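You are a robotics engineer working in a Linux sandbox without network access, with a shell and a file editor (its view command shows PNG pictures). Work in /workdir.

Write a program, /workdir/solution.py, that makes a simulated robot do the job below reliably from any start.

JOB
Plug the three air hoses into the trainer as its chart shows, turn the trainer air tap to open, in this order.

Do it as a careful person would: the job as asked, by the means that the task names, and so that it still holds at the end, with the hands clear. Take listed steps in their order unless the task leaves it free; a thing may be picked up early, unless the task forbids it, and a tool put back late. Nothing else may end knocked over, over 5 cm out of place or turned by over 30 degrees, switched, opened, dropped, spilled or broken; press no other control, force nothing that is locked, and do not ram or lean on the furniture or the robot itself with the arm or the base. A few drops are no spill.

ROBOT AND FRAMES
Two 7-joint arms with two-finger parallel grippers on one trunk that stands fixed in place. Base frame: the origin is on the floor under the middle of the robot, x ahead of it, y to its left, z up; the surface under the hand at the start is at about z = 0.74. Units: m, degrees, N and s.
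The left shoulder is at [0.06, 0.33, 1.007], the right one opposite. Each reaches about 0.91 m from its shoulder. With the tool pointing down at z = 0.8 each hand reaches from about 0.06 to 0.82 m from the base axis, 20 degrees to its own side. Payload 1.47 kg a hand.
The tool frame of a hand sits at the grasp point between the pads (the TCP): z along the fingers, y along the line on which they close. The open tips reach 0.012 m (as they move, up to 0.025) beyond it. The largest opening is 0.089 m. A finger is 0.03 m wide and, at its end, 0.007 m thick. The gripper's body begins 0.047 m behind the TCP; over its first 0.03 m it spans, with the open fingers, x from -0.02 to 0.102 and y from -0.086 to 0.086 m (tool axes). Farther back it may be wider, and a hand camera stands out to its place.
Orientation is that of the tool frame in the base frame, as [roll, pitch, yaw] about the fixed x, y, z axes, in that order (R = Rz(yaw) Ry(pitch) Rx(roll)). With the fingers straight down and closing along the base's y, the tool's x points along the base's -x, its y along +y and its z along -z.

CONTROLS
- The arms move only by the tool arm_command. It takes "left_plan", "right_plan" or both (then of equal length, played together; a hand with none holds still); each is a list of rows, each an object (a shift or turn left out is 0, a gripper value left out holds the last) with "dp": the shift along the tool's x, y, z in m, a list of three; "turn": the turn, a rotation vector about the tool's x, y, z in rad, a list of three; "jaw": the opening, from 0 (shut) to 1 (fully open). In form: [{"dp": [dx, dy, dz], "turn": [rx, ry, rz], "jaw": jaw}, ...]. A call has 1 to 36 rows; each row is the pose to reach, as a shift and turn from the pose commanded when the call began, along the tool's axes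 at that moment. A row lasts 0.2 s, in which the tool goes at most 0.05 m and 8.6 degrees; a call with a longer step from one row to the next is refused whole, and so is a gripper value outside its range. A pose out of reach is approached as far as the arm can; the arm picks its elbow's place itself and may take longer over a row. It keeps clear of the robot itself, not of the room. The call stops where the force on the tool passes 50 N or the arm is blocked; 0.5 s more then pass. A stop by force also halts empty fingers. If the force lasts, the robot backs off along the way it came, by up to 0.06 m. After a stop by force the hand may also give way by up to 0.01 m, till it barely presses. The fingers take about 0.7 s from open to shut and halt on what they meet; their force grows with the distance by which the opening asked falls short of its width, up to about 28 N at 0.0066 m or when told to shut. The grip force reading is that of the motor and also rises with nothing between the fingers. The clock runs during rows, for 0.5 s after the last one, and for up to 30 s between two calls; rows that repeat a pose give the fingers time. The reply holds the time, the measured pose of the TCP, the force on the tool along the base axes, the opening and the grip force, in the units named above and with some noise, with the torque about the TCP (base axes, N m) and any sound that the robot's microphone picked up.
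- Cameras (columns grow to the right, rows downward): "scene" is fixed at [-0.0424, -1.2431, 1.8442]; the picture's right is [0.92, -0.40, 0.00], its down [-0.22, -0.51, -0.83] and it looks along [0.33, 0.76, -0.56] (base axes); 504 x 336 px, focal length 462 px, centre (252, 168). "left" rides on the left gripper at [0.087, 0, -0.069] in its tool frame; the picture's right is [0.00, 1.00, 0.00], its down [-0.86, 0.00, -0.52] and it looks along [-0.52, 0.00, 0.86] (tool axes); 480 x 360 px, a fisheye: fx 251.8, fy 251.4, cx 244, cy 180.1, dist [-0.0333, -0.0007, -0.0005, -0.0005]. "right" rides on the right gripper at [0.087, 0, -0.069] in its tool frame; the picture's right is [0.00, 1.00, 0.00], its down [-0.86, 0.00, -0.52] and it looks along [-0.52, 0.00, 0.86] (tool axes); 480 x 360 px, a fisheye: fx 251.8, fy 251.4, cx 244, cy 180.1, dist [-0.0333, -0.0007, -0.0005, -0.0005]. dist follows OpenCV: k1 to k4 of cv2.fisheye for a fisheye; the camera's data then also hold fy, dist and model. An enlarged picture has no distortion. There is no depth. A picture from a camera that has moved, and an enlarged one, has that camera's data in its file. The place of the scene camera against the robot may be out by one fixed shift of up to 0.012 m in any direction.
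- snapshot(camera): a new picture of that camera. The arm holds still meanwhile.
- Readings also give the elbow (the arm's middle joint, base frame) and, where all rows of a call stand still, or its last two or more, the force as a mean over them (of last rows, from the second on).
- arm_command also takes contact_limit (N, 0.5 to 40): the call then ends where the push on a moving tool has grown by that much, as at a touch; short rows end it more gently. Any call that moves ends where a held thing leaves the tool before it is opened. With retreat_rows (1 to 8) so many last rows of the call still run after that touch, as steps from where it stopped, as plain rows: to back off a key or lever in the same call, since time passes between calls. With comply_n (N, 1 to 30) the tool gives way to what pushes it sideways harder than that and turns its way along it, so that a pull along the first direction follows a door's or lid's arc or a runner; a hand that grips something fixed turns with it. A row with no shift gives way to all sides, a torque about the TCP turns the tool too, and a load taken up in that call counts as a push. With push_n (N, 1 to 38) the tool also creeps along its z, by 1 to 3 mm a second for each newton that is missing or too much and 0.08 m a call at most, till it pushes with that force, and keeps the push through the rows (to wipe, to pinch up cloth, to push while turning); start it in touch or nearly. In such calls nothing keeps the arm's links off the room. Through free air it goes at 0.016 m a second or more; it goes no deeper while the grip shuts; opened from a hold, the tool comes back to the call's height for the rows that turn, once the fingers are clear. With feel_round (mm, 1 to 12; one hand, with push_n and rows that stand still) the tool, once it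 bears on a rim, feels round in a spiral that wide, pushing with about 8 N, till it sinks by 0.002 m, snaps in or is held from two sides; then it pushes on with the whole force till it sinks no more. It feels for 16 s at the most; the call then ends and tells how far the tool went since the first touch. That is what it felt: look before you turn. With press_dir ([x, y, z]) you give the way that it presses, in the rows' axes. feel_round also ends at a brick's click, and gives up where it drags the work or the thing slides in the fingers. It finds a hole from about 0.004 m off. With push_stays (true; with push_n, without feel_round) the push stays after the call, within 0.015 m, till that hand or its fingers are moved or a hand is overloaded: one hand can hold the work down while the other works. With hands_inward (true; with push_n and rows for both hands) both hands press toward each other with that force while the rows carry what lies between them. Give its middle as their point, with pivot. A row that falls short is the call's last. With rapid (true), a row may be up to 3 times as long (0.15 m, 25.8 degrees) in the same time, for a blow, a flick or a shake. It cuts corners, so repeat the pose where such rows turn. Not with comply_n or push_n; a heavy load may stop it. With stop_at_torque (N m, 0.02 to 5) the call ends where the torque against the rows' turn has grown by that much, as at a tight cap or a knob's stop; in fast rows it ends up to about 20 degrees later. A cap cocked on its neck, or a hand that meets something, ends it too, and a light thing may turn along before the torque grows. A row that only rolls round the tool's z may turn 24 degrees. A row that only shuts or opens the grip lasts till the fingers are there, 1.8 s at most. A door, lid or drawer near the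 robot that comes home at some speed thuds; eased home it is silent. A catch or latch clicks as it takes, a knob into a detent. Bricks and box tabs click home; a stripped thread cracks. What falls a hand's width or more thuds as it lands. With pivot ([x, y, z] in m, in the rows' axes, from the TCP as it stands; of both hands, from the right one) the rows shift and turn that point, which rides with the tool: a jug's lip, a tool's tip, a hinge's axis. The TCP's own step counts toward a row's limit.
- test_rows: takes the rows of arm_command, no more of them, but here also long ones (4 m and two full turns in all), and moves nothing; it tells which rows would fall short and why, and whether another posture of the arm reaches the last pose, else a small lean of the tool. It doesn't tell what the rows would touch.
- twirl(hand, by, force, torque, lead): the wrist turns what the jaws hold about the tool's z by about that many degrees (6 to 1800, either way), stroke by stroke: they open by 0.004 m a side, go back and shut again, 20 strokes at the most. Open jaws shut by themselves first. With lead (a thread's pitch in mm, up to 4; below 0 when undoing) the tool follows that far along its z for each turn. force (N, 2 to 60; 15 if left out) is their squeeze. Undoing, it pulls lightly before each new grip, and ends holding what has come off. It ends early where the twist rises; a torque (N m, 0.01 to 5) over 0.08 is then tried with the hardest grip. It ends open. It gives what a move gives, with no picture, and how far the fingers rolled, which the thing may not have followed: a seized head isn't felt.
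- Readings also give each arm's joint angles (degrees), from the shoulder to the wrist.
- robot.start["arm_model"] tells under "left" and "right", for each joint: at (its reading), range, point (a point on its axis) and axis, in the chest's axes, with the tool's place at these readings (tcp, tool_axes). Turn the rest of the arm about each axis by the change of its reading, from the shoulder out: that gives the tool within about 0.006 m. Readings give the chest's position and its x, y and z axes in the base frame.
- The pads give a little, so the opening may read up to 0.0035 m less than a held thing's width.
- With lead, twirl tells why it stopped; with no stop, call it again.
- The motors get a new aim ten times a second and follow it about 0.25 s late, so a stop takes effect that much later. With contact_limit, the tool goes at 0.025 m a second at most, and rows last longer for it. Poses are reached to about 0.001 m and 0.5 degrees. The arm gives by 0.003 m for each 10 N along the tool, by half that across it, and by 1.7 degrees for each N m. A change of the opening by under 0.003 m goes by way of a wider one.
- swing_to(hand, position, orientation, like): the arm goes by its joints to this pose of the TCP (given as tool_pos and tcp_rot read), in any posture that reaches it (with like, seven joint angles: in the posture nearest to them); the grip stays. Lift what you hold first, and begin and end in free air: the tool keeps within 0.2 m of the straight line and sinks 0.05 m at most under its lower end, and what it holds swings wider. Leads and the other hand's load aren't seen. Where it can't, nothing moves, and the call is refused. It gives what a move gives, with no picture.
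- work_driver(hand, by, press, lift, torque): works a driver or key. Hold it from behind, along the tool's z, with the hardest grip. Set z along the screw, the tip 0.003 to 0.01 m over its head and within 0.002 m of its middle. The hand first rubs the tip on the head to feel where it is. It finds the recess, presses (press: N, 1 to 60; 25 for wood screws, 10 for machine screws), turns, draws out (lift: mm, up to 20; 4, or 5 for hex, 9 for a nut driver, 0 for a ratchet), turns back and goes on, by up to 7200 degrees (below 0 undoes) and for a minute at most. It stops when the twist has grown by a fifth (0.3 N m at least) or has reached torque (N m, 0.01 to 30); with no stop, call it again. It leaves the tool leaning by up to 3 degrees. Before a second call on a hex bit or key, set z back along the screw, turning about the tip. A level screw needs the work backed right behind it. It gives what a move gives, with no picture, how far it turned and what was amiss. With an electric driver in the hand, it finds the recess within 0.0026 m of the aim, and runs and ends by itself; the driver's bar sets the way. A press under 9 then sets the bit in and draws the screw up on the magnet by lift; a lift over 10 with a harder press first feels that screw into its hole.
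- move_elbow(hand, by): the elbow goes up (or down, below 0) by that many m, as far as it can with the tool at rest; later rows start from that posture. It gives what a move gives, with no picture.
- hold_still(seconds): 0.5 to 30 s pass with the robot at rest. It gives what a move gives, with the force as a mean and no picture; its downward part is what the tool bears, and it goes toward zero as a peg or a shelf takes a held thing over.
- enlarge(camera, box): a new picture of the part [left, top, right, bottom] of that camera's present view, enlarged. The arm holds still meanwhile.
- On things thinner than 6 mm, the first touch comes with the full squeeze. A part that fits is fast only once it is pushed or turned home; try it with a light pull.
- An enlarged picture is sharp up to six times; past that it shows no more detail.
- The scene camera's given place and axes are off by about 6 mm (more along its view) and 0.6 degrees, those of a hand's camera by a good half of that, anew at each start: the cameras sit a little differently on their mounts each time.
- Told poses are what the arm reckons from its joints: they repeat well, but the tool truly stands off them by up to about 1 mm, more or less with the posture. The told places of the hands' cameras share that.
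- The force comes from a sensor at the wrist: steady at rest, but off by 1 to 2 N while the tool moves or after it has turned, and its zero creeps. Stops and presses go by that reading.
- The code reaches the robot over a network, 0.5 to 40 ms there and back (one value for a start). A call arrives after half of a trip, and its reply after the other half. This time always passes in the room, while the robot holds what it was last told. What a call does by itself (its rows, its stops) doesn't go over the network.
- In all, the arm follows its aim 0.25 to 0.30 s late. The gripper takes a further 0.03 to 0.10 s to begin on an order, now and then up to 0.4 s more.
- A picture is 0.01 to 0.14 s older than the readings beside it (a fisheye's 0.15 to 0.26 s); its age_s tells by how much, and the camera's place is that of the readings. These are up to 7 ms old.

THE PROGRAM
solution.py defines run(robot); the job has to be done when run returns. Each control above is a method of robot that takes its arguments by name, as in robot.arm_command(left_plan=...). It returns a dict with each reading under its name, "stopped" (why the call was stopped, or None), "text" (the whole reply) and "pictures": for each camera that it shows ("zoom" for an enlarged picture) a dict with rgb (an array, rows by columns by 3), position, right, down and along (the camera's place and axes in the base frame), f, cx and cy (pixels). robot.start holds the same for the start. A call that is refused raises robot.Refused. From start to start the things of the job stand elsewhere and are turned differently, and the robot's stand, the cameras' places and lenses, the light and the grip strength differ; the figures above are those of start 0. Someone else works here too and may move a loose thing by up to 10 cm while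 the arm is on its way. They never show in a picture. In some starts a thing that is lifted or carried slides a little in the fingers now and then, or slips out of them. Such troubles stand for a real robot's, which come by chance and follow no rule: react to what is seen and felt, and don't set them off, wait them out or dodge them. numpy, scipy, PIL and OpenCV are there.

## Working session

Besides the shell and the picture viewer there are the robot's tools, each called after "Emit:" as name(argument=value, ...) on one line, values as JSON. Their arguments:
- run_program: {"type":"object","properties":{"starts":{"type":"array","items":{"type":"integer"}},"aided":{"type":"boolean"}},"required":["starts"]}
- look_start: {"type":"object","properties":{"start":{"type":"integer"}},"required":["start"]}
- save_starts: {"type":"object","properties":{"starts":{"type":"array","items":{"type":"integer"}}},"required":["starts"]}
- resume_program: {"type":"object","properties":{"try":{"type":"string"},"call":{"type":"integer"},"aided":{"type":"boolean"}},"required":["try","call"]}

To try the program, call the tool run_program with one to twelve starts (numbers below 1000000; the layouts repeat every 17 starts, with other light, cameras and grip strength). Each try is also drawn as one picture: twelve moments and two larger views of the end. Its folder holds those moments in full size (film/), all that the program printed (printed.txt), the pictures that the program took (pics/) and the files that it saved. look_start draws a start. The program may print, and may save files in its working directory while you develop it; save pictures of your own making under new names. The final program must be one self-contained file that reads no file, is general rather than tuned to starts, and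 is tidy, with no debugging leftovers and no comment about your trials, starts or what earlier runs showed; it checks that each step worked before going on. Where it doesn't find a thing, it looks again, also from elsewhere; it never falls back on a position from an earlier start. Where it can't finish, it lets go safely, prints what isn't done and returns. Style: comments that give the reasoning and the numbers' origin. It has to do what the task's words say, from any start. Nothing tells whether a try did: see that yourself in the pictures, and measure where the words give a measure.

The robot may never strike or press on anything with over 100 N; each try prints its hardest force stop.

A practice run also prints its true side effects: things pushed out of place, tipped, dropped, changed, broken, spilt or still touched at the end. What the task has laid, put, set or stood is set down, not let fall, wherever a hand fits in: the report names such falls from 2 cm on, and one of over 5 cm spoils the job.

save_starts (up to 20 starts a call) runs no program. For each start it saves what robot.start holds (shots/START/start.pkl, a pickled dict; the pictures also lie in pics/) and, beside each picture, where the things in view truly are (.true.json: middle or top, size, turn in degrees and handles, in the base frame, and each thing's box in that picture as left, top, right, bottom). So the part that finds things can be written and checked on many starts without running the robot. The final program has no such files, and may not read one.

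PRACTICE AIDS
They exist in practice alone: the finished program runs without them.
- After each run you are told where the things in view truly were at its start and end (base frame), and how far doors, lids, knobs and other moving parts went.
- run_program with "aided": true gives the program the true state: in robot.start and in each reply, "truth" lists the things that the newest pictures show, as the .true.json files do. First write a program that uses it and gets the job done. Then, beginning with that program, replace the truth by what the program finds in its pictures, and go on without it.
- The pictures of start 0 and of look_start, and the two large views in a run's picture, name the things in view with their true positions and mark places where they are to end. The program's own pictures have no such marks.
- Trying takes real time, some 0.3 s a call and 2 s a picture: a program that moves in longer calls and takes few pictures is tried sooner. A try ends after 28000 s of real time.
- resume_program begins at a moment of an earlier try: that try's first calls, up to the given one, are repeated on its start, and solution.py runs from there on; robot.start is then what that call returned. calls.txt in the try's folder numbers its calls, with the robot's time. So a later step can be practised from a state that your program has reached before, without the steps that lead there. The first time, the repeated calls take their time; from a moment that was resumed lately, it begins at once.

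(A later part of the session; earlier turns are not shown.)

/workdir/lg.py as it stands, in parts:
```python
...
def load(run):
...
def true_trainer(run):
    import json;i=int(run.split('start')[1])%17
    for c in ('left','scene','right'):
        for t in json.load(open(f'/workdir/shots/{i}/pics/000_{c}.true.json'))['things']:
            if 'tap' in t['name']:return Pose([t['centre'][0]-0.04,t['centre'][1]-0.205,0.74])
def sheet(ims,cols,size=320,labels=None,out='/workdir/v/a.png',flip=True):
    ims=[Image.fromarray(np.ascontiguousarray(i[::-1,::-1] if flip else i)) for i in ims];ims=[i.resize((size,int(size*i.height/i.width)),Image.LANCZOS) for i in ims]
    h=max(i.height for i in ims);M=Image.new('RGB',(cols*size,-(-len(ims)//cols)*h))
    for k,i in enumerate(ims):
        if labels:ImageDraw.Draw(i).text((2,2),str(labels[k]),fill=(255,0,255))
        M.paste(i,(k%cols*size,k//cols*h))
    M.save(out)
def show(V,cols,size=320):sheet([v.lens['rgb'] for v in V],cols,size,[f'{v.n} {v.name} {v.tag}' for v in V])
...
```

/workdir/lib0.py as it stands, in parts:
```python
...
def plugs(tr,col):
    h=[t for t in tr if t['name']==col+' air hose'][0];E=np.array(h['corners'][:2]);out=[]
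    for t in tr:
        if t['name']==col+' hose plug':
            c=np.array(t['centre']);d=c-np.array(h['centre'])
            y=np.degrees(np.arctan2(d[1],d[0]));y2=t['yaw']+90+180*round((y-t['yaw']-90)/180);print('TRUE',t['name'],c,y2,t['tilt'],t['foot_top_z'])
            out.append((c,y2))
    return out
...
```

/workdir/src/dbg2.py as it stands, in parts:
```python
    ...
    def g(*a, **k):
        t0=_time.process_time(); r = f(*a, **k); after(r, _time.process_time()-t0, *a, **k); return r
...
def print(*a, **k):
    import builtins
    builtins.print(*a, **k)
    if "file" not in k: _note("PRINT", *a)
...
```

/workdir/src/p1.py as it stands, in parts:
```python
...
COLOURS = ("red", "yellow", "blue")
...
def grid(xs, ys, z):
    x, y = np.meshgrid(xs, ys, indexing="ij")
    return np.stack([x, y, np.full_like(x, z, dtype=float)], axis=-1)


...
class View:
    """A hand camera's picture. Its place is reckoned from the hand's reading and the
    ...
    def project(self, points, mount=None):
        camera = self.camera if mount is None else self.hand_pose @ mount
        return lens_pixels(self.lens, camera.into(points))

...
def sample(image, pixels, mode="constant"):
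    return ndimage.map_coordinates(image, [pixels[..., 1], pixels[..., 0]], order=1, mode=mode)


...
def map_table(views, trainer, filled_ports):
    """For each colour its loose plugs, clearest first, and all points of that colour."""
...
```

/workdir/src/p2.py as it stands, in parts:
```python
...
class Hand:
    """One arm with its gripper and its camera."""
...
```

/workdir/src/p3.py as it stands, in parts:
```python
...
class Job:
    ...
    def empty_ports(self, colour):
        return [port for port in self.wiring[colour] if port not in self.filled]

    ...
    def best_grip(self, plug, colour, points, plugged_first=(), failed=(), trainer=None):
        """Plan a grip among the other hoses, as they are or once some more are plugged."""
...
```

View /workdir/v/a.png

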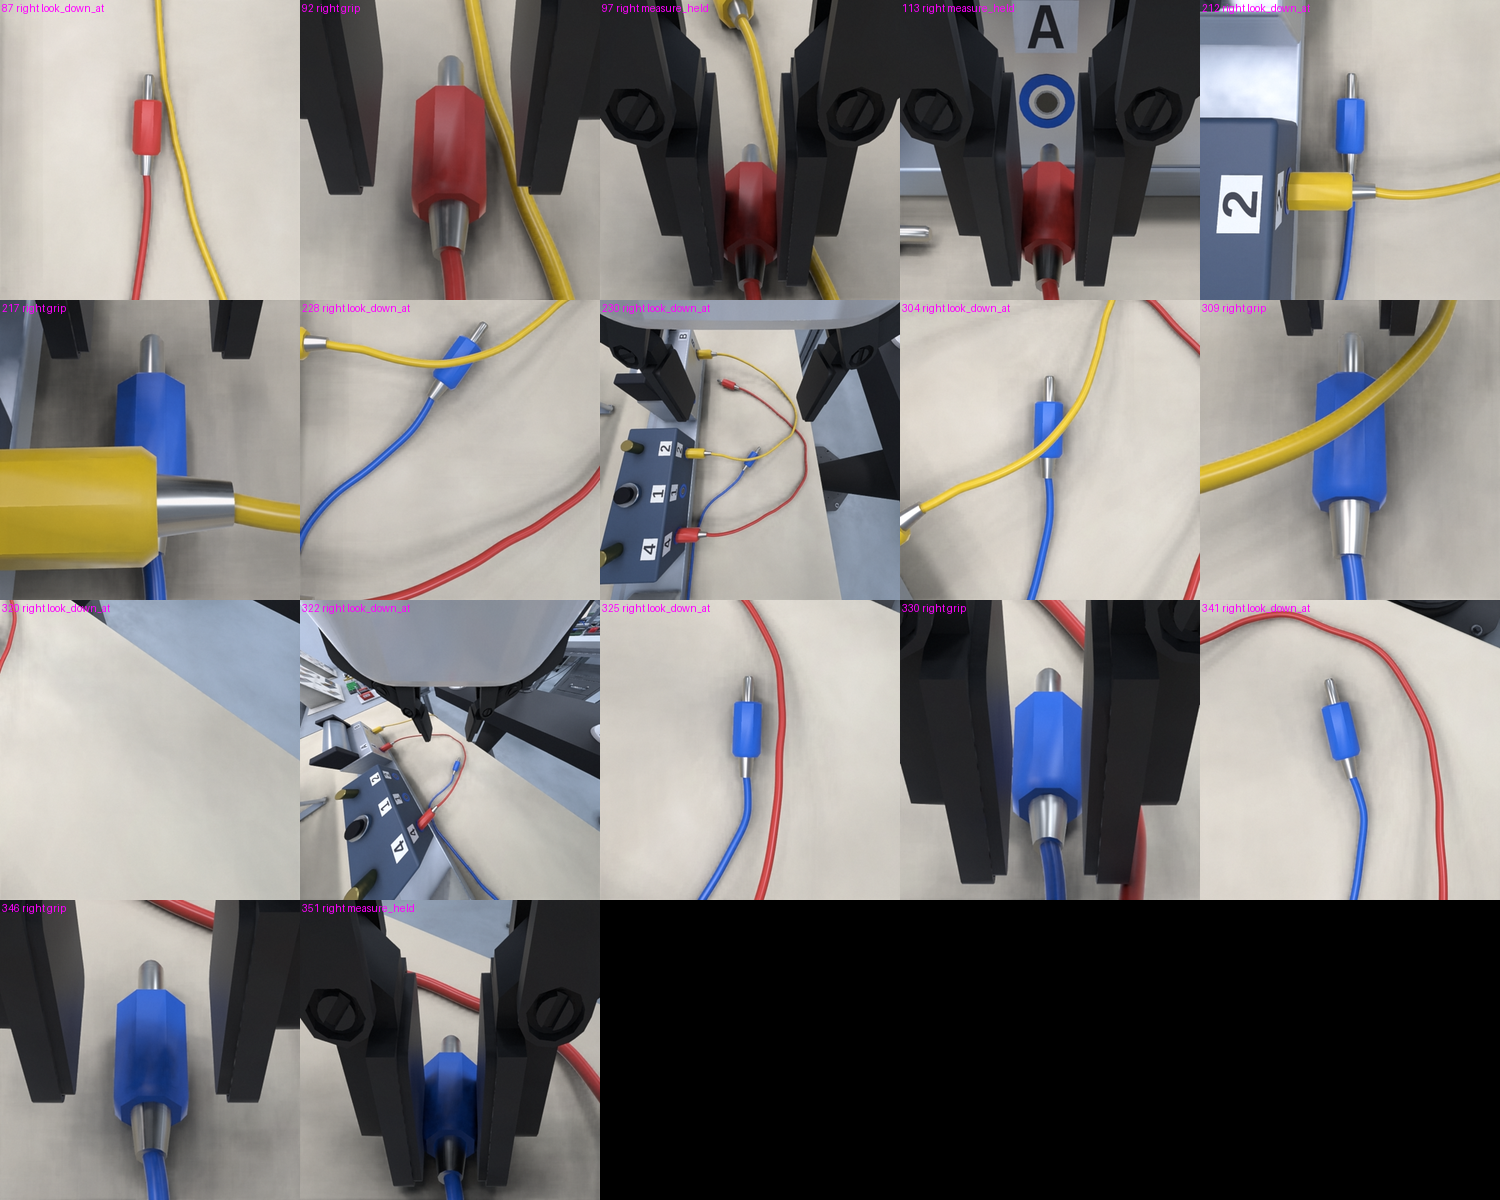

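```bash
cd /workdir && for s in 105 113 115; do echo "=== $s"; grep -n -B14 -A12 "PRINT" runs/011_start$s/notes.txt | grep -v "ring \[" | cut -c1-175; done
```

```text
=== 105
7-79 115.5   fit 2 red {} [383.4, 277.9, 747.1, 89.3, 0.1, 5.7] 0.89 
8-79 115.5   grip red at [-53. 208.   7.] (1.4, (0, -10), 0.0238, 'tip', 4.5)
9-84 122.6   fit 1 red {'held': True} [21.4, 0.7, 3.4, 0.1, 0.2, 7.7] 0.92 
10-87 127.0   fit 1 red {} [378.4, -223.9, 747.8, -90.7, -0.1, 1.7] 0.86 
11-87 127.0   grip red at [ -58. -293.    8.] (1.3, (0, 10), 0.0238, 'tip', 4.5)
12-92 136.6   fit 2 red {} [378.5, -223.8, 748.0, -90.8, -0.3, 0.8] 0.93 
13-92 136.6   grip red at [ -57. -293.    8.] (1.3, (0, 5), 0.0238, 'tip', 6.8)
14-97 144.5   fit 1 red {'held': True} [21.2, 0.1, 1.0, -0.1, -0.8, -4.5] 0.98 
15-103 153.1   fit 1 red {'held': True} [21.9, 0.7, 3.1, -0.0, 0.6, 7.0] 0.89 
17-105 158.2   drive {'push_n': 18} [('left', [16.7, -0.5, 0.8, -0.4, -2.8, 0.3], [0.0, -0.8, 0.5])] stopped in row 12 (left hand): it sank and bears again, or is held fro sna
18-106 159.7   drive {'contact_limit': 5} [('left', [10.0, 0.1, 0.5, 0.0, 0.3, -0.1], [0.0, -0.1, 0.0])] stopped in row 4 (left hand): the force on the tool changed by as much
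19-107 161.2 INSERTED red 1
20-113 169.8   fit 1 red {'held': True} [22.1, 0.1, 0.2, -0.2, 0.3, -3.0] 1.0 
21:113 169.8 PRINT Looking again: the red plug has slid in the fingers.
22-115 172.2   SPOT [-58.0, -194.9, 7.4, 0.2, -0.0, 0.0]
23-118 177.5   drive {'contact_limit': 4} [('right', [0.6, 0.2, -0.2, 0.3, 0.3, 0.3], [0.3, -0.2, 0.7])] stopped in row 10 (right hand): the force on the tool changed by as mu
24-133 193.1 survey [1] {'red': [[-57.0, -198.0, 8.0]], 'yellow': [[-93.0, 170.0, 90.0], [-137.0, -327.0, -92.0]], 'blue': [[-159.0, 360.0, 94.0], [-82.0, -129.0, -94.0]]} 2.3
25-133 193.1 NEXT red 0.6
26-138 203.8   fit 1 red {} [377.9, -128.3, 748.4, 9.6, -0.9, -0.7] 0.86 
27-138 203.8   grip red at [ -58. -198.    8.] (0.0, (0, 0), 0.0238, 'tip', 3.6)
28-143 211.5   fit 2 red {} [377.8, -128.2, 747.6, 9.4, -1.7, 2.4] 0.72 
29-143 211.5   grip red at [ -58. -198.    8.] (0.0, (0, 0), 0.0238, 'tip', 2.9)
30-148 217.8   fit 1 red {'held': True} [21.9, 0.3, 4.4, -0.0, -2.1, -2.5] 0.9 
31-154 224.3   fit 1 red {'held': True} [23.1, 0.3, 3.6, 0.0, -1.0, -2.6] 0.9 
33-156 230.3   drive {'push_n': 18} [('right', [17.2, 0.1, -0.1, 0.3, -2.8, -0.3], [-2.1, -0.3, -0.2])] stopped in row 12 (right hand): it sank and bears again, or is held fr 
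=== 113
23-117 186.5   drive {'contact_limit': 5} [('right', [9.9, -0.1, 1.3, -0.0, 0.1, -0.1], [-0.2, -0.1, 0.1])] stopped in row 5 (right hand): the force on the tool changed by as 
24-118 188.1 INSERTED red 4
25-129 200.0 survey [1, 4] {'red': [], 'yellow': [[-149.0, 158.0, 94.0], [-102.0, -340.0, -82.0]], 'blue': [[-85.0, 307.0, 94.0], [-35.0, -192.0, -84.0]]} 1.7
26-129 200.0 NEXT yellow 0.8
27-134 211.8   fit 1 yellow {} [485.5, 230.4, 749.0, 95.6, -0.7, -0.4] 0.92 
28-134 211.8   grip yellow at [-150.  160.    8.] (0.0, (0, 0), 0.0238, 'tip', 3.5)
29-139 219.1   fit 2 yellow {} [485.2, 230.4, 748.0, 95.4, 0.5, -0.5] 0.93 
30-139 219.1   grip yellow at [-150.  160.    7.] (0.0, (0, 0), 0.0238, 'tip', 2.4)
31-144 226.1   fit 1 yellow {'held': True} [22.1, 0.0, 5.2, 0.2, 0.3, 0.3] 0.94 
32-147 230.4   fit 1 yellow {} [532.6, -267.9, 749.0, -84.5, -0.5, -1.2] 0.88 
33-147 230.4   grip yellow at [-103. -338.    8.] (0.0, (0, 0), 0.0238, 'tip', 3.4)
34-152 237.6   fit 2 yellow {} [532.6, -267.8, 747.9, -84.6, 0.7, -0.6] 0.94 
35-152 237.6   grip yellow at [-103. -338.    7.] (0.0, (0, 0), 0.0238, 'tip', 2.4)
36-157 243.8   fit 1 yellow {'held': True} [21.3, -0.3, 5.2, 0.0, -0.3, -1.4] 0.92 
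37:158 245.7 PRINT Looking again: the plug has slipped out of the right hand.
38-159 246.8   SPOT [-152.0, 161.9, 7.4, 95.3, -0.0, 0.0]
39-160 247.6   drive {} [('left', [0.0, 0.0, -0.0, 0.0, -0.0, -0.0], [-0.1, -0.1, -0.1])] stopped in row 1 (right hand): the held thing left the tool; the comma None []
40-180 274.2 survey [1, 4] {'red': [], 'yellow': [[-150.0, 162.0, 94.0], [-102.0, -335.0, -80.0]], 'blue': [[-85.0, 306.0, 94.0], [-35.0, -192.0, -84.0]]} 1.8
41-180 274.2 NEXT yellow 0.8
42-185 285.9   fit 1 yellow {} [484.1, 233.2, 749.0, 95.7, 0.0, -1.0] 0.88 
43-185 285.9   grip yellow at [-151.  163.    8.] (0.0, (0, 0), 0.0238, 'tip', 3.3)
44-190 292.9   fit 2 yellow {} [483.7, 233.1, 748.2, 95.6, 0.2, -0.9] 0.93 
45-190 292.9   grip yellow at [-151.  163.    8.] (0.0, (0, 0), 0.0238, 'tip', 2.5)
46-195 299.1   fit 1 yellow {'held': True} [21.4, 0.0, 4.4, 0.1, -0.2, 0.2] 0.92 
47-198 303.3   fit 1 yellow {} [532.6, -263.7, 748.6, -82.9, -0.1, -3.6] 0.89 
48-198 303.3   grip yellow at [-103. -334.    8.] (0.0, (0, 0), 0.0238, 'tip', 2.9)
49-203 310.9   fit 2 yellow {} [532.6, -263.7, 748.1, -82.8, 0.6, -1.7] 0.83 
=== 115
61-223 329.7   grip red at [-175. -193.    8.] (5.7, (0.032, 0), 0.0238, 'tip', 3.0)
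62-228 337.3   fit 2 red {} [410.4, -172.7, 747.7, -139.7, 0.3, -1.2] 0.89 
63-228 337.3   grip red at [-175. -193.    7.] (5.7, (0.032, 0), 0.0238, 'tip', 2.4)
64-231 342.8   SPOT [-206.7, -194.3, 7.4, -139.5, -0.0, 0.0]
65-239 352.4   fit 1 red {} [382.5, -177.3, 748.2, -132.8, -0.4, -0.9] 0.86 
66-239 352.4   grip red at [-203. -198.    8.] (5.0, (0.024, 0), 0.0238, 'tip', 3.0)
67-244 359.2   fit 2 red {} [382.7, -177.5, 747.6, -132.8, 0.2, 2.6] 0.91 
68-244 359.2   grip red at [-203. -198.    7.] (5.0, (0.024, 0), 0.0238, 'tip', 2.4)
69-247 364.1   SPOT [-205.0, -196.1, 7.4, -132.8, -0.0, 0.0]
70-255 373.6   fit 1 red {} [381.3, -176.2, 748.2, -131.2, -0.4, 1.8] 0.86 
71-255 373.6   grip red at [-204. -196.    8.] (5.0, (0.024, 0), 0.0238, 'tip', 3.0)
72-260 382.4   fit 2 red {} [381.2, -176.1, 748.1, -131.1, -0.2, -1.1] 0.91 
73-260 382.4   grip red at [-204. -196.    8.] (5.0, (0.024, 0), 0.0238, 'tip', 2.9)
74-263 387.5   SPOT [-204.5, -196.5, 7.4, -131.3, -0.0, 0.0]
75:267 392.9 PRINT Looking again: a red plug can't be taken squarely.
76-268 394.1   SPOT [-80.6, 272.0, 7.4, 91.5, -0.0, 0.0]
77-289 420.2 survey [3, 5, 0, 2] {'red': [[-205.0, -198.0, -128.0], [-80.0, 273.0, 88.0]], 'yellow': [], 'blue': []} 1.8
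78-289 420.2 NEXT red 0.1
79-294 430.2   fit 1 red {} [504.9, 291.9, 748.0, 91.8, -0.3, -2.0] 0.86 
80-294 430.2   grip red at [-80. 272.   8.] (0.0, (0, 0), 0.0238, 'tip', 2.9)
81-299 437.4   fit 2 red {} [505.1, 291.9, 747.1, 91.9, 0.5, 2.4] 0.77 
82-299 437.4   grip red at [-80. 272.   7.] (0.0, (0, 0), 0.0238, 'tip', 2.4)
83-304 444.1   fit 1 red {'held': True} [22.3, -0.5, 5.0, -0.1, 0.6, -0.7] 0.85 
84-307 449.4   fit 1 red {} [381.6, -176.8, 748.2, -129.4, -0.4, 2.3] 0.86 
85-307 449.4   grip red at [-204. -197.    8.] (5.0, (0.024, 0), 0.0238, 'tip', 2.9)
86-312 456.5   fit 2 red {} [381.4, -176.8, 748.1, -129.3, 0.2, 2.6] 0.91 
87-312 456.5   grip red at [-204. -197.    8.] (5.0, (0.024, 0), 0.0238, 'tip', 2.7)
```

```bash
cd /workdir && for s in 103 104 105 106 107 108 110 111 112 113 114 115; do echo "=== $s $(grep NEXT runs/011_start$s/notes.txt | awk '{printf $4" "}') spots $(grep -c SPOT runs/011_start$s/notes.txt)"; grep -m1 survey runs/011_start$s/notes.txt | cut -d' ' -f5- | tr -d ' ' | sed 's/\.0//g'; done
```

```text
=== 103 blue red yellow  spots 1
{'red':[[-27,-203,-86],[-48,306,90]],'yellow':[[-171,-374,-92],[-142,131,86]],'blue':[[-146,-164,-94],[-96,337,82]]}2.3
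=== 104 red yellow blue  spots 1
{'red':[[-37,-222,-82],[-78,278,92]],'yellow':[[-178,135,92],[-138,-370,-84]],'blue':[[-136,-206,-84],[-165,296,92]]}3
=== 105 red red yellow blue  spots 3
{'red':[[-51,210,86],[-58,-295,-88]],'yellow':[[-93,170,90],[-137,-326,-92]],'blue':[[-159,360,94],[-81,-130,-92]]}3.3
=== 106 red blue yellow  spots 3
{'red':[[-38,201,86],[-54,-303,-88]],'yellow':[[-143,113,92],[-110,-390,-84]],'blue':[[-42,-100,-92],[-3,402,82]]}4.1
=== 107 red blue yellow  spots 0
{'red':[[-56,162,88],[-44,-345,-86]],'yellow':[[-148,136,84],[-175,-370,-92]],'blue':[[-127,-110,-80],[-194,387,96]]}7.8
=== 108 red blue yellow  spots 1
{'red':[[-37,164,84],[-62,-341,-90]],'yellow':[[-179,-201,-100],[-88,291,82]],'blue':[[-92,-129,-90],[-70,373,86]]}6.8
=== 110 red blue yellow  spots 1
{'red':[[-49,224,90],[-29,-282,-84]],'yellow':[[-187,206,98],[-103,-289,-78]],'blue':[[-110,-107,-90],[-93,394,86]]}3.9
=== 111 blue red yellow  spots 0
{'red':[[-44,246,78],[-111,-254,-100]],'yellow':[[-138,126,86],[-149,-377,-90]],'blue':[[-114,-161,-96],[-55,335,78]]}2
=== 112 yellow blue red  spots 1
{'red':[[-100,264,88],[-117,-240,-90]],'yellow':[[-181,138,94],[-133,-361,-82]],'blue':[[-90,-162,-74],[-126,340,92]]}3.7
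=== 113 red yellow yellow blue  spots 3
{'red':[[-82,184,100],[-32,-286,-54]],'yellow':[[-149,158,94],[-102,-339,-82]],'blue':[[-32,-195,-82],[-84,306,94]]}4
=== 114 red yellow blue red blue  spots 5
{'red':[[-99,-213,-94],[-44,285,80]],'yellow':[[-154,157,94],[-101,-347,-82]],'blue':[[-27,-95,-88],[-15,406,84]]}2
=== 115 blue yellow red red  spots 6
{'red':[[-120,-222,-116],[-34,269,84]],'yellow':[[-90,102,94],[-102,-398,-88]],'blue':[[-161,-116,-110],[-91,377,86]]}2.7
```

```bash
cd /workdir && cat > t.py <<'E'
from lg import *
V=load('011_start115')
W=[v for v in V if 195<=v.n<=206 or 221<=v.n<=262 or 305<=v.n<=360]
print([(v.n,v.tag) for v in W])
show(W[:20],5,300)
E
python3 t.py; sed -n '52,60p;88,120p' runs/011_start115/notes.txt | cut -c1-170
```

```text
[(199, 'grip'), (223, 'look_down_at'), (228, 'grip'), (239, 'look_down_at'), (244, 'grip'), (255, 'look_down_at'), (260, 'grip'), (307, 'look_down_at'), (312, 'grip'), (323, 'look_down_at'), (328, 'grip'), (333, 'measure_held'), (339, 'measure_held'), (349, 'measure_held'), (359, 'survey')]
199 294.9   grip red at [-41. 246.   7.] (2.2, (0, -15), 0.0238, 'tip', 6.1)
202 300.1   SPOT [-80.2, 272.0, 7.4, 90.6, -0.0, 0.0]
205 304.6   drive {'contact_limit': 4} [('left', [-0.7, -0.5, 0.1, -0.2, -0.1, 0.0], [0.1, 0.2, 0.5])] stopped in row 6 (left hand): the force on the tool changed by as m
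210 310.1   fit 1 red {} [502.8, 291.4, 748.0, 91.2, -0.0, -1.9] 0.86 
210 310.1   grip red at [-83. 271.   8.] (0.0, (0, 0), 0.0238, 'tip', 2.8)
215 317.0   fit 2 red {} [503.3, 291.4, 747.4, 91.6, 0.3, 4.3] 0.6 
215 317.0   grip red at [-82. 271.   7.] (0.0, (0, 0), 0.0238, 'tip', 2.4)
220 323.4   fit 1 red {'held': True} [22.2, -0.5, 4.7, -0.1, 0.3, -1.0] 0.9 
223 329.7   fit 1 red {} [410.3, -172.7, 748.4, -139.9, 0.1, -2.8] 0.86 
315 461.6   SPOT [-234.0, -187.0, 7.4, -129.5, -0.0, 0.0]
318 466.1   drive {'contact_limit': 4} [('right', [0.1, -0.2, 0.3, -0.0, -0.1, 0.1], [-0.2, -0.5, 0.4])] stopped in row 6 (right hand): the force on the tool changed by a
323 471.6   fit 1 red {} [350.9, -166.5, 748.6, -133.2, -2.0, 1.3] 0.86 
323 471.6   grip red at [-235. -187.    8.] (0.3, (0.004, 0), 0.0238, 'tip', 3.7)
328 478.7   fit 2 red {} [350.9, -166.7, 746.6, -133.1, -3.2, 3.7] 0.94 
328 478.7   grip red at [-235. -187.    6.] (0.3, (0.004, 0), 0.0238, 'tip', 2.4)
333 485.0   fit 1 red {'held': True} [17.3, -0.3, 5.0, 0.2, -4.0, 1.5] 0.92 
339 493.8   fit 1 red {'held': True} [21.9, -0.5, 6.1, 0.0, 6.3, 0.7] 0.98 
339 493.8   ring [-0.  -0.6 -0.3]
341 501.1   drive {'push_n': 18} [('left', [16.3, 0.4, 3.4, 0.4, -2.6, 1.6], [-0.7, 0.2, -0.1])] stopped in row 12 (left hand): it sank and bears again, or is held fro sn
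342 502.4   drive {'contact_limit': 5} [('left', [9.9, -0.0, 1.6, -0.1, 0.0, 0.0], [0.2, 0.0, 0.3])] stopped in row 4 (left hand): the force on the tool changed by as muc
343 503.9 INSERTED red 1
349 512.9   fit 1 red {'held': True} [17.6, -0.4, 4.8, -0.2, -3.9, 1.6] 0.96 
349 512.9   ring [-0.  -0.4  0.3]
351 517.8   drive {'push_n': 18} [('right', [15.7, -0.1, -0.2, 0.2, -2.1, -0.2], [1.9, 2.2, -0.8])] stopped in row 12 (right hand): it sank and bears again, or is held fr
352 519.2   drive {'contact_limit': 5} [('right', [9.9, -0.2, -0.3, 0.0, -0.0, 0.0], [-0.2, -0.2, 0.4])] stopped in row 4 (right hand): the force on the tool changed by a
353 520.8 INSERTED red 4
365 533.2 survey [1, 4, 3, 5, 0, 2] {'red': [], 'yellow': [], 'blue': []} 1.6
370 542.9 tap [40.3, 204.3, 100.0, -89.9, -0.0, 0.0]
379 561.0 tap [40.0, 204.8, 100.0, -179.8, -0.0, 0.0]
```

View /workdir/v/a.png

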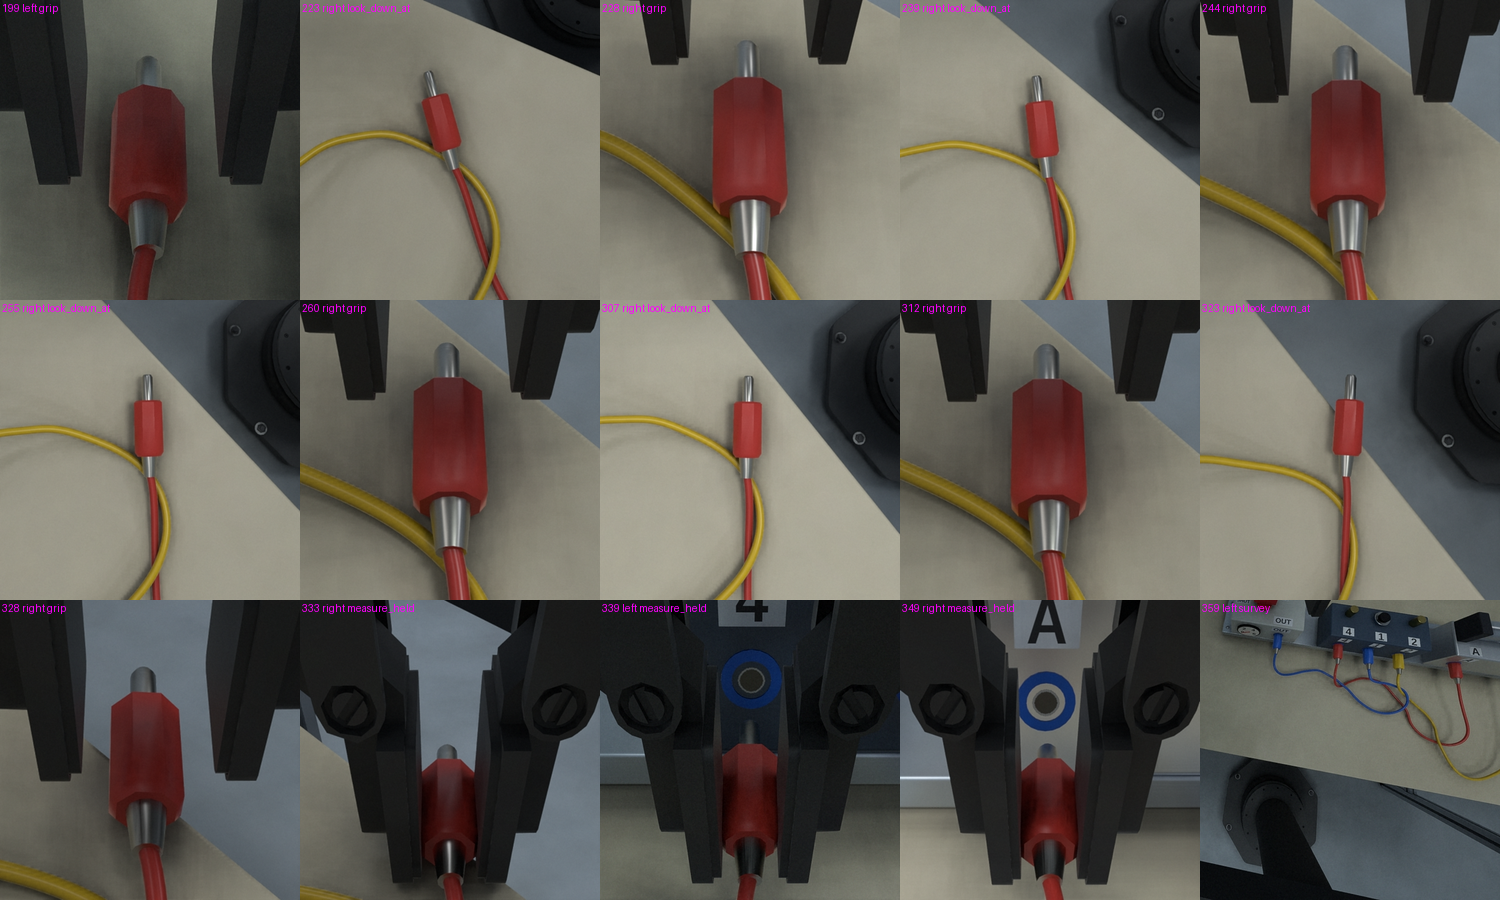

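```bash
cd /workdir && cat > t.py <<'E'
from lg import *
import json
class R:pass
ims=[];lab=[]
for i in range(17):
    r=R();r.start=pickle.load(open(f'shots/{i}/start.pkl','rb'))
    tr=true_trainer(f'x_start{i}')
    places=grid(np.arange(0.1,-0.4,-0.003),np.arange(0.65,-0.65,-0.003),0)
    out=np.zeros(places.shape)
    for n in ('right','left'):
        h=Hand(r,n);v=View(r.start['pictures'][n],h)
        px=v.project(tr.out(places))
        im=np.stack([sample(c,px) for c in cv2.split(v.rgb)],-1)
        m=(im.sum(-1)>0)&((places[...,1]>0.05)|(n=='right'))
        out[m]=im[m]
    out=(out*200/np.percentile(out,90)).clip(0,255).astype(np.uint8)
    for x in (-0.2,-0.3): out[int((0.1-x)/0.003),::4]=(255,0,255)
    ims.append(out);lab.append(f'{i} x={tr.pos[0]:.3f} y={tr.pos[1]:.3f}')
sheet(ims,3,434,lab,flip=False)
E
python3 t.py
```

```text
(no output)
```

View /workdir/v/a.png

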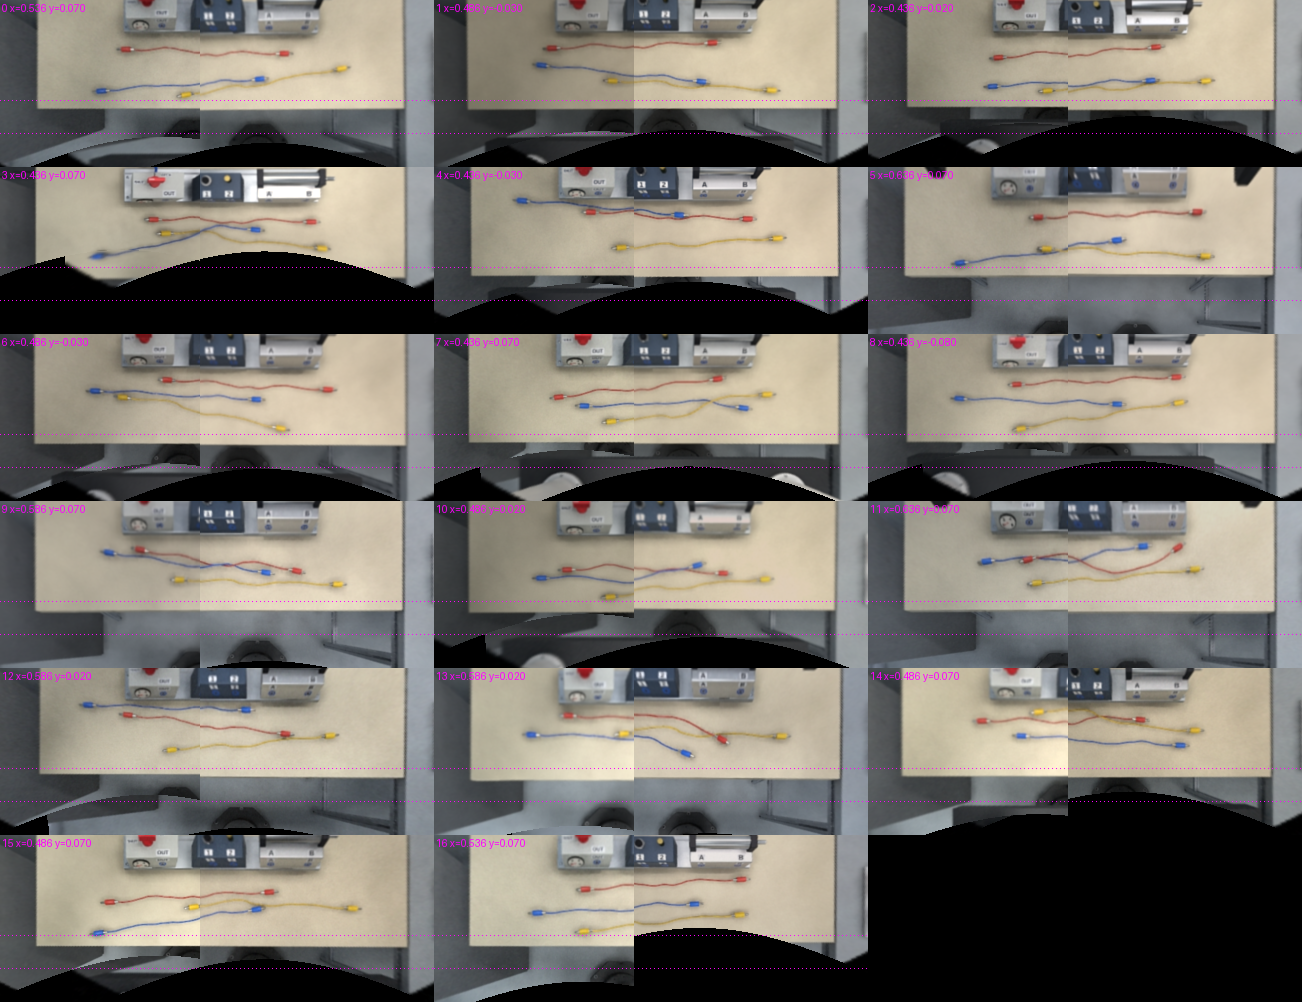

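```bash
cd /workdir && cat > sv.py <<'E'
import sys,glob,re,ast,numpy as np
for f in sorted(glob.glob(f'runs/{sys.argv[1]}_start*/notes.txt')):
    prev=None;out=[]
    for l in open(f):
        if ' NEXT ' in l: out.append('>'+l.split()[3][0].upper())
        if ' survey ' in l:
            d=ast.literal_eval(l[l.index('{'):l.rindex('}')+1])
            if prev:
                for c,P in d.items():
                    for p in P:
                        if not prev[c]: continue
                        q=min(prev[c],key=lambda q:np.hypot(q[0]-p[0],q[1]-p[1]))
                        if np.hypot(q[0]-p[0],q[1]-p[1])>6: out.append(f'{c[0]}({q[0]:.0f},{q[1]:.0f})->({p[0]:.0f},{p[1]:.0f})')
            prev=d
    print(f.split('/')[1],' '.join(out))
E
python3 sv.py 011; python3 sv.py 010; python3 sv.py 009
```

```text
011_start103 >B >R >Y
011_start104 >R >Y >B
011_start105 >R r(-58,-295)->(-57,-198) >R b(-82,-129)->(-82,-136) >Y b(-159,360)->(-157,348) b(-82,-136)->(-146,-145) >B
011_start106 >R >B >Y
011_start107 >R >B y(-148,136)->(-119,43) >Y
011_start108 >R >B >Y
011_start110 >R >B >Y
011_start111 >B r(-44,246)->(-48,238) >R >Y
011_start112 >Y >B >R
011_start113 >R >Y >Y >B
011_start114 >R r(-99,-213)->(-57,-125) >Y r(-57,-125)->(-44,-218) >B b(-15,407)->(-82,402) b(-26,-94)->(-109,-60) >R >B
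011_start115 >B y(-90,102)->(-104,57) >Y r(-120,-221)->(-176,-186) r(-34,265)->(-41,247) >R r(-176,-186)->(-205,-198) r(-41,247)->(-80,273) >R
010_start0 
009_start0 >Y b(-134,-149)->(-133,-138) >B b(-174,360)->(-65,160) b(-133,-138)->(-85,-147) >B >R
009_start12 >Y >R >B b(-14,407)->(-103,396) b(-25,-96)->(-86,-48) >B b(-86,-48)->(-97,-45) >B b(-97,-45)->(-102,-41) >B
009_start7 >R >B y(-78,-358)->(-78,-341) >Y
```

```bash
cd /workdir && cat >> lg.py <<'E'
def topdown(views,cell=0.002):
    tr=views[0].hand.trainer
    places=grid(np.arange(0.04,-0.30,-cell),np.arange(0.47,-0.47,-cell),0.005)
    out=np.zeros(places.shape)
    for v in views:
        px=v.project(tr.out(places))
        im=np.stack([sample(c,px) for c in cv2.split(v.rgb)],-1)
        m=(im.min(-1)>0)&((places[...,1]*v.hand.side>-0.0)|(out.sum(-1)==0))
        out[m]=im[m]
    return (out*200/np.percentile(out,90)).clip(0,255).astype(np.uint8)
def surveys(run):
    V=[v for v in load(run) if v.tag in('survey','<listcomp>') and v.hand.trainer is not None]
    return [V[i:i+4] for i in range(0,len(V),4)]
E
cat > t.py <<'E'
from lg import *
ims=[];lab=[]
for s in (103,104,106,107,108,110,111,112,115):
    S=surveys(f'011_start{s}')
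    for k in (1,2,-1):
        ims.append(topdown(S[k]));lab.append(f'{s} {S[k][0].n}')
sheet(ims,3,470,lab,flip=False)
E
python3 t.py
```

```text
(no output)
```

View /workdir/v/a.png

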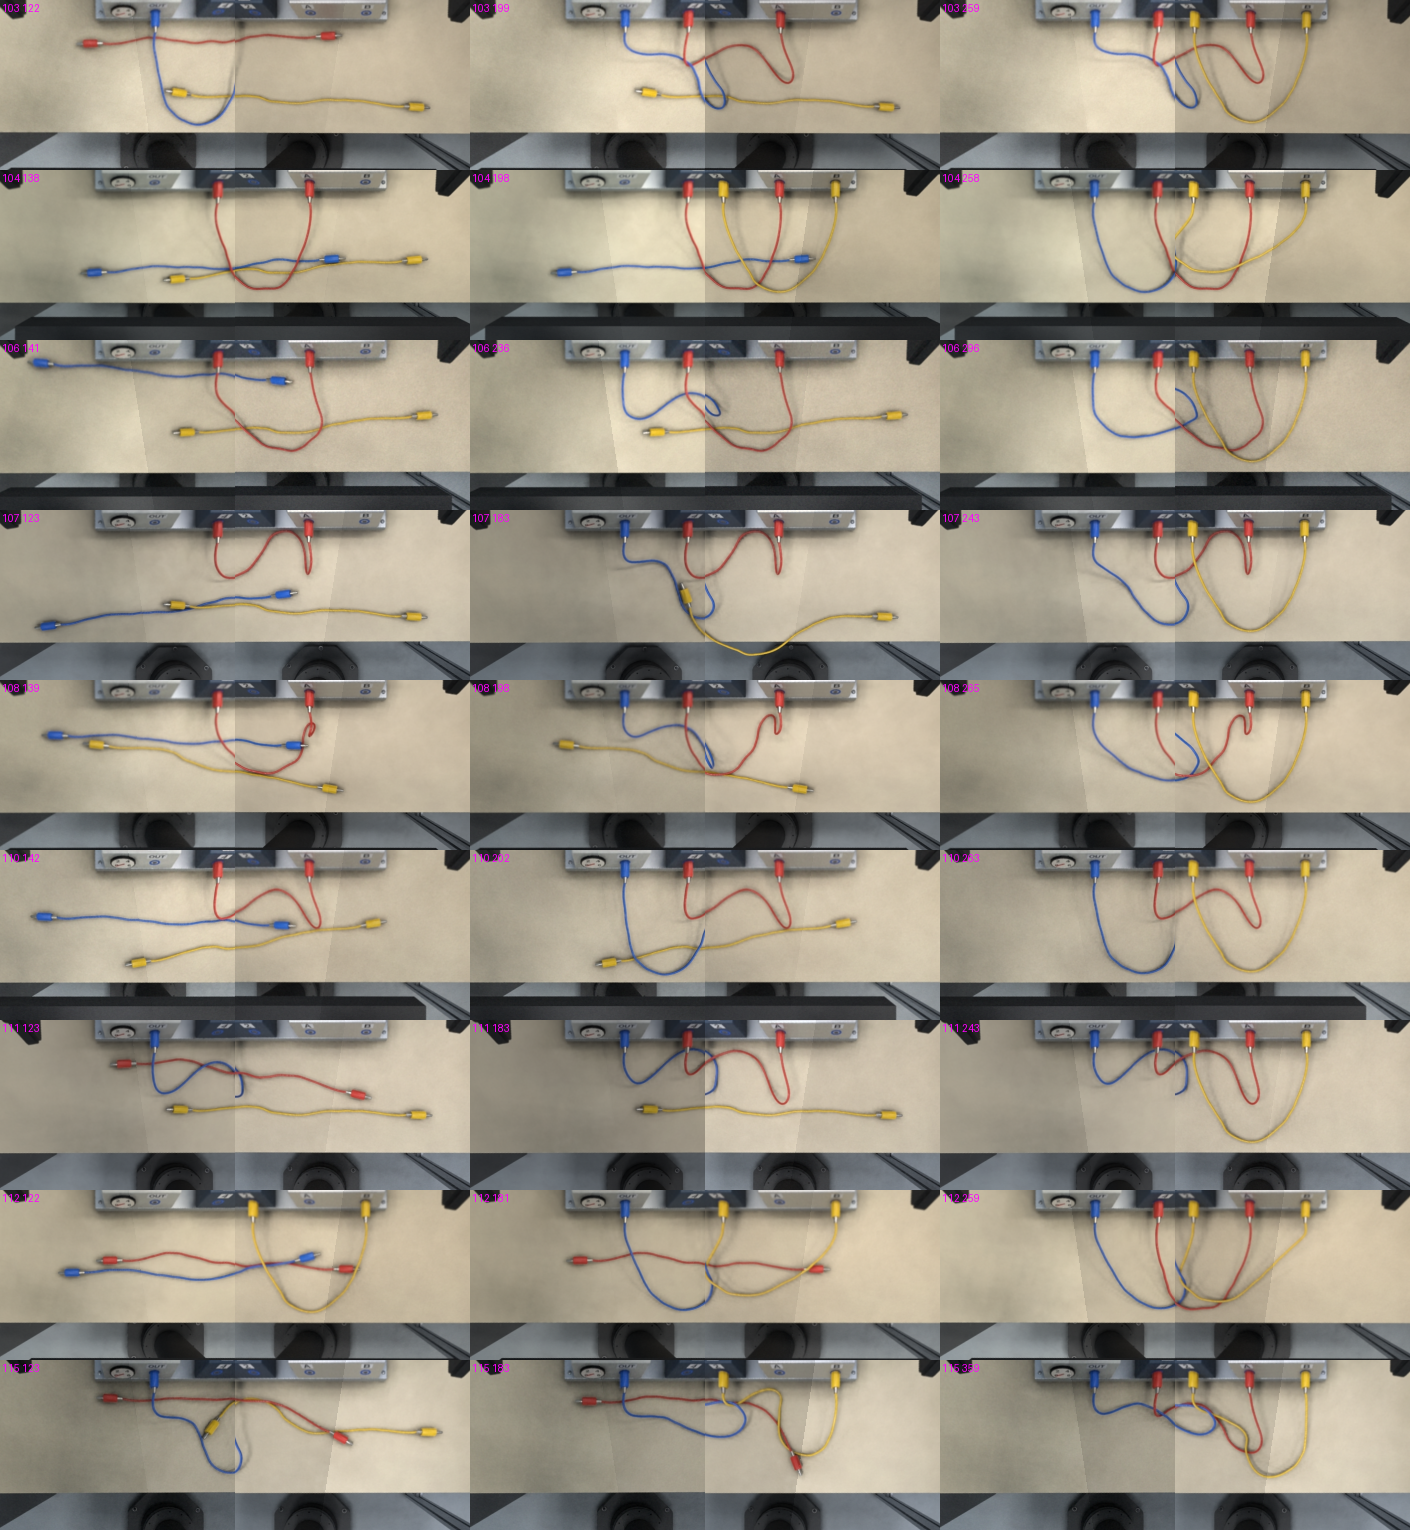

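```bash
cd /workdir && cat >> lg.py <<'E'
def job_at(views,filled):
    j=Job.__new__(Job);j.trainer=views[-1].hand.trainer;j.wiring={'blue':[0,2],'red':[1,4],'yellow':[3,5]}
    j.filled=list(filled);j.failed=collections.defaultdict(list);j.hands=j.left,j.right=views[0].hand,views[-1].hand
    j.plugs,j.points=map_table(views,j.trainer,j.filled)
    for c in COLOURS: del j.plugs[c][len(j.empty_ports(c)):]
    return j
E
cat > t.py <<'E'
from lg import *
S=surveys('011_start114')
j=job_at(S[1],[1])
for c in COLOURS:
  o=[x for x in COLOURS if x!=c]
  for b in ([],o[:1],o[1:],o):
    print(c,b,[g and (round(g.cost,1),g.kind) for g in (j.best_grip(p,c,j.points,b) for p in j.plugs[c])])
E
python3 t.py; cat runs/011_start*/moves.txt | grep -o "w 0.0[01][0-9]* 2[0-9]\.[0-9]" | awk '{printf "%.4f\n",$2}' | cut -c1-6 | sort | uniq -c | awk '{printf "%s:%s ",$2,$1}'
```

```text
red [] [(np.float64(0.0), (0, 0))]
red ['yellow'] [(np.float64(0.0), (0, 0))]
red ['blue'] [(np.float64(0.0), (0, 0))]
red ['yellow', 'blue'] [(np.float64(0.0), (0, 0))]
yellow [] [(np.float64(0.0), (0, 0)), (np.float64(0.0), (0, 0))]
yellow ['red'] [(np.float64(0.0), (0, 0)), (np.float64(0.0), (0, 0))]
yellow ['blue'] [(np.float64(4.9), (-0.023, 0)), (np.float64(0.0), (0, 0))]
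yellow ['red', 'blue'] [(np.float64(4.9), (-0.023, 0)), (np.float64(0.0), (0, 0))]
blue [] [(np.float64(5.7), (0.032, 0)), (np.float64(0.0), (0, 0))]
blue ['red'] [(np.float64(5.7), (0.032, 0)), (np.float64(0.0), (0, 0))]
blue ['yellow'] [(np.float64(5.7), (0.032, 0)), (np.float64(0.0), (0, 0))]
blue ['red', 'yellow'] [(np.float64(5.7), (0.032, 0)), (np.float64(0.0), (0, 0))]
0.0059:4 0.0060:4 0.0071:4 0.0087:1 0.0088:5 0.0089:2 0.0090:1 0.0091:1 0.0092:10 0.0129:3 0.0140:4 0.0144:5 0.0147:226 0.0148:181 0.0149:118 0.0150:43 0.0151:14 0.0152:9 0.0153:6 0.0155:13 0.0156:19 0.0157:7 
```

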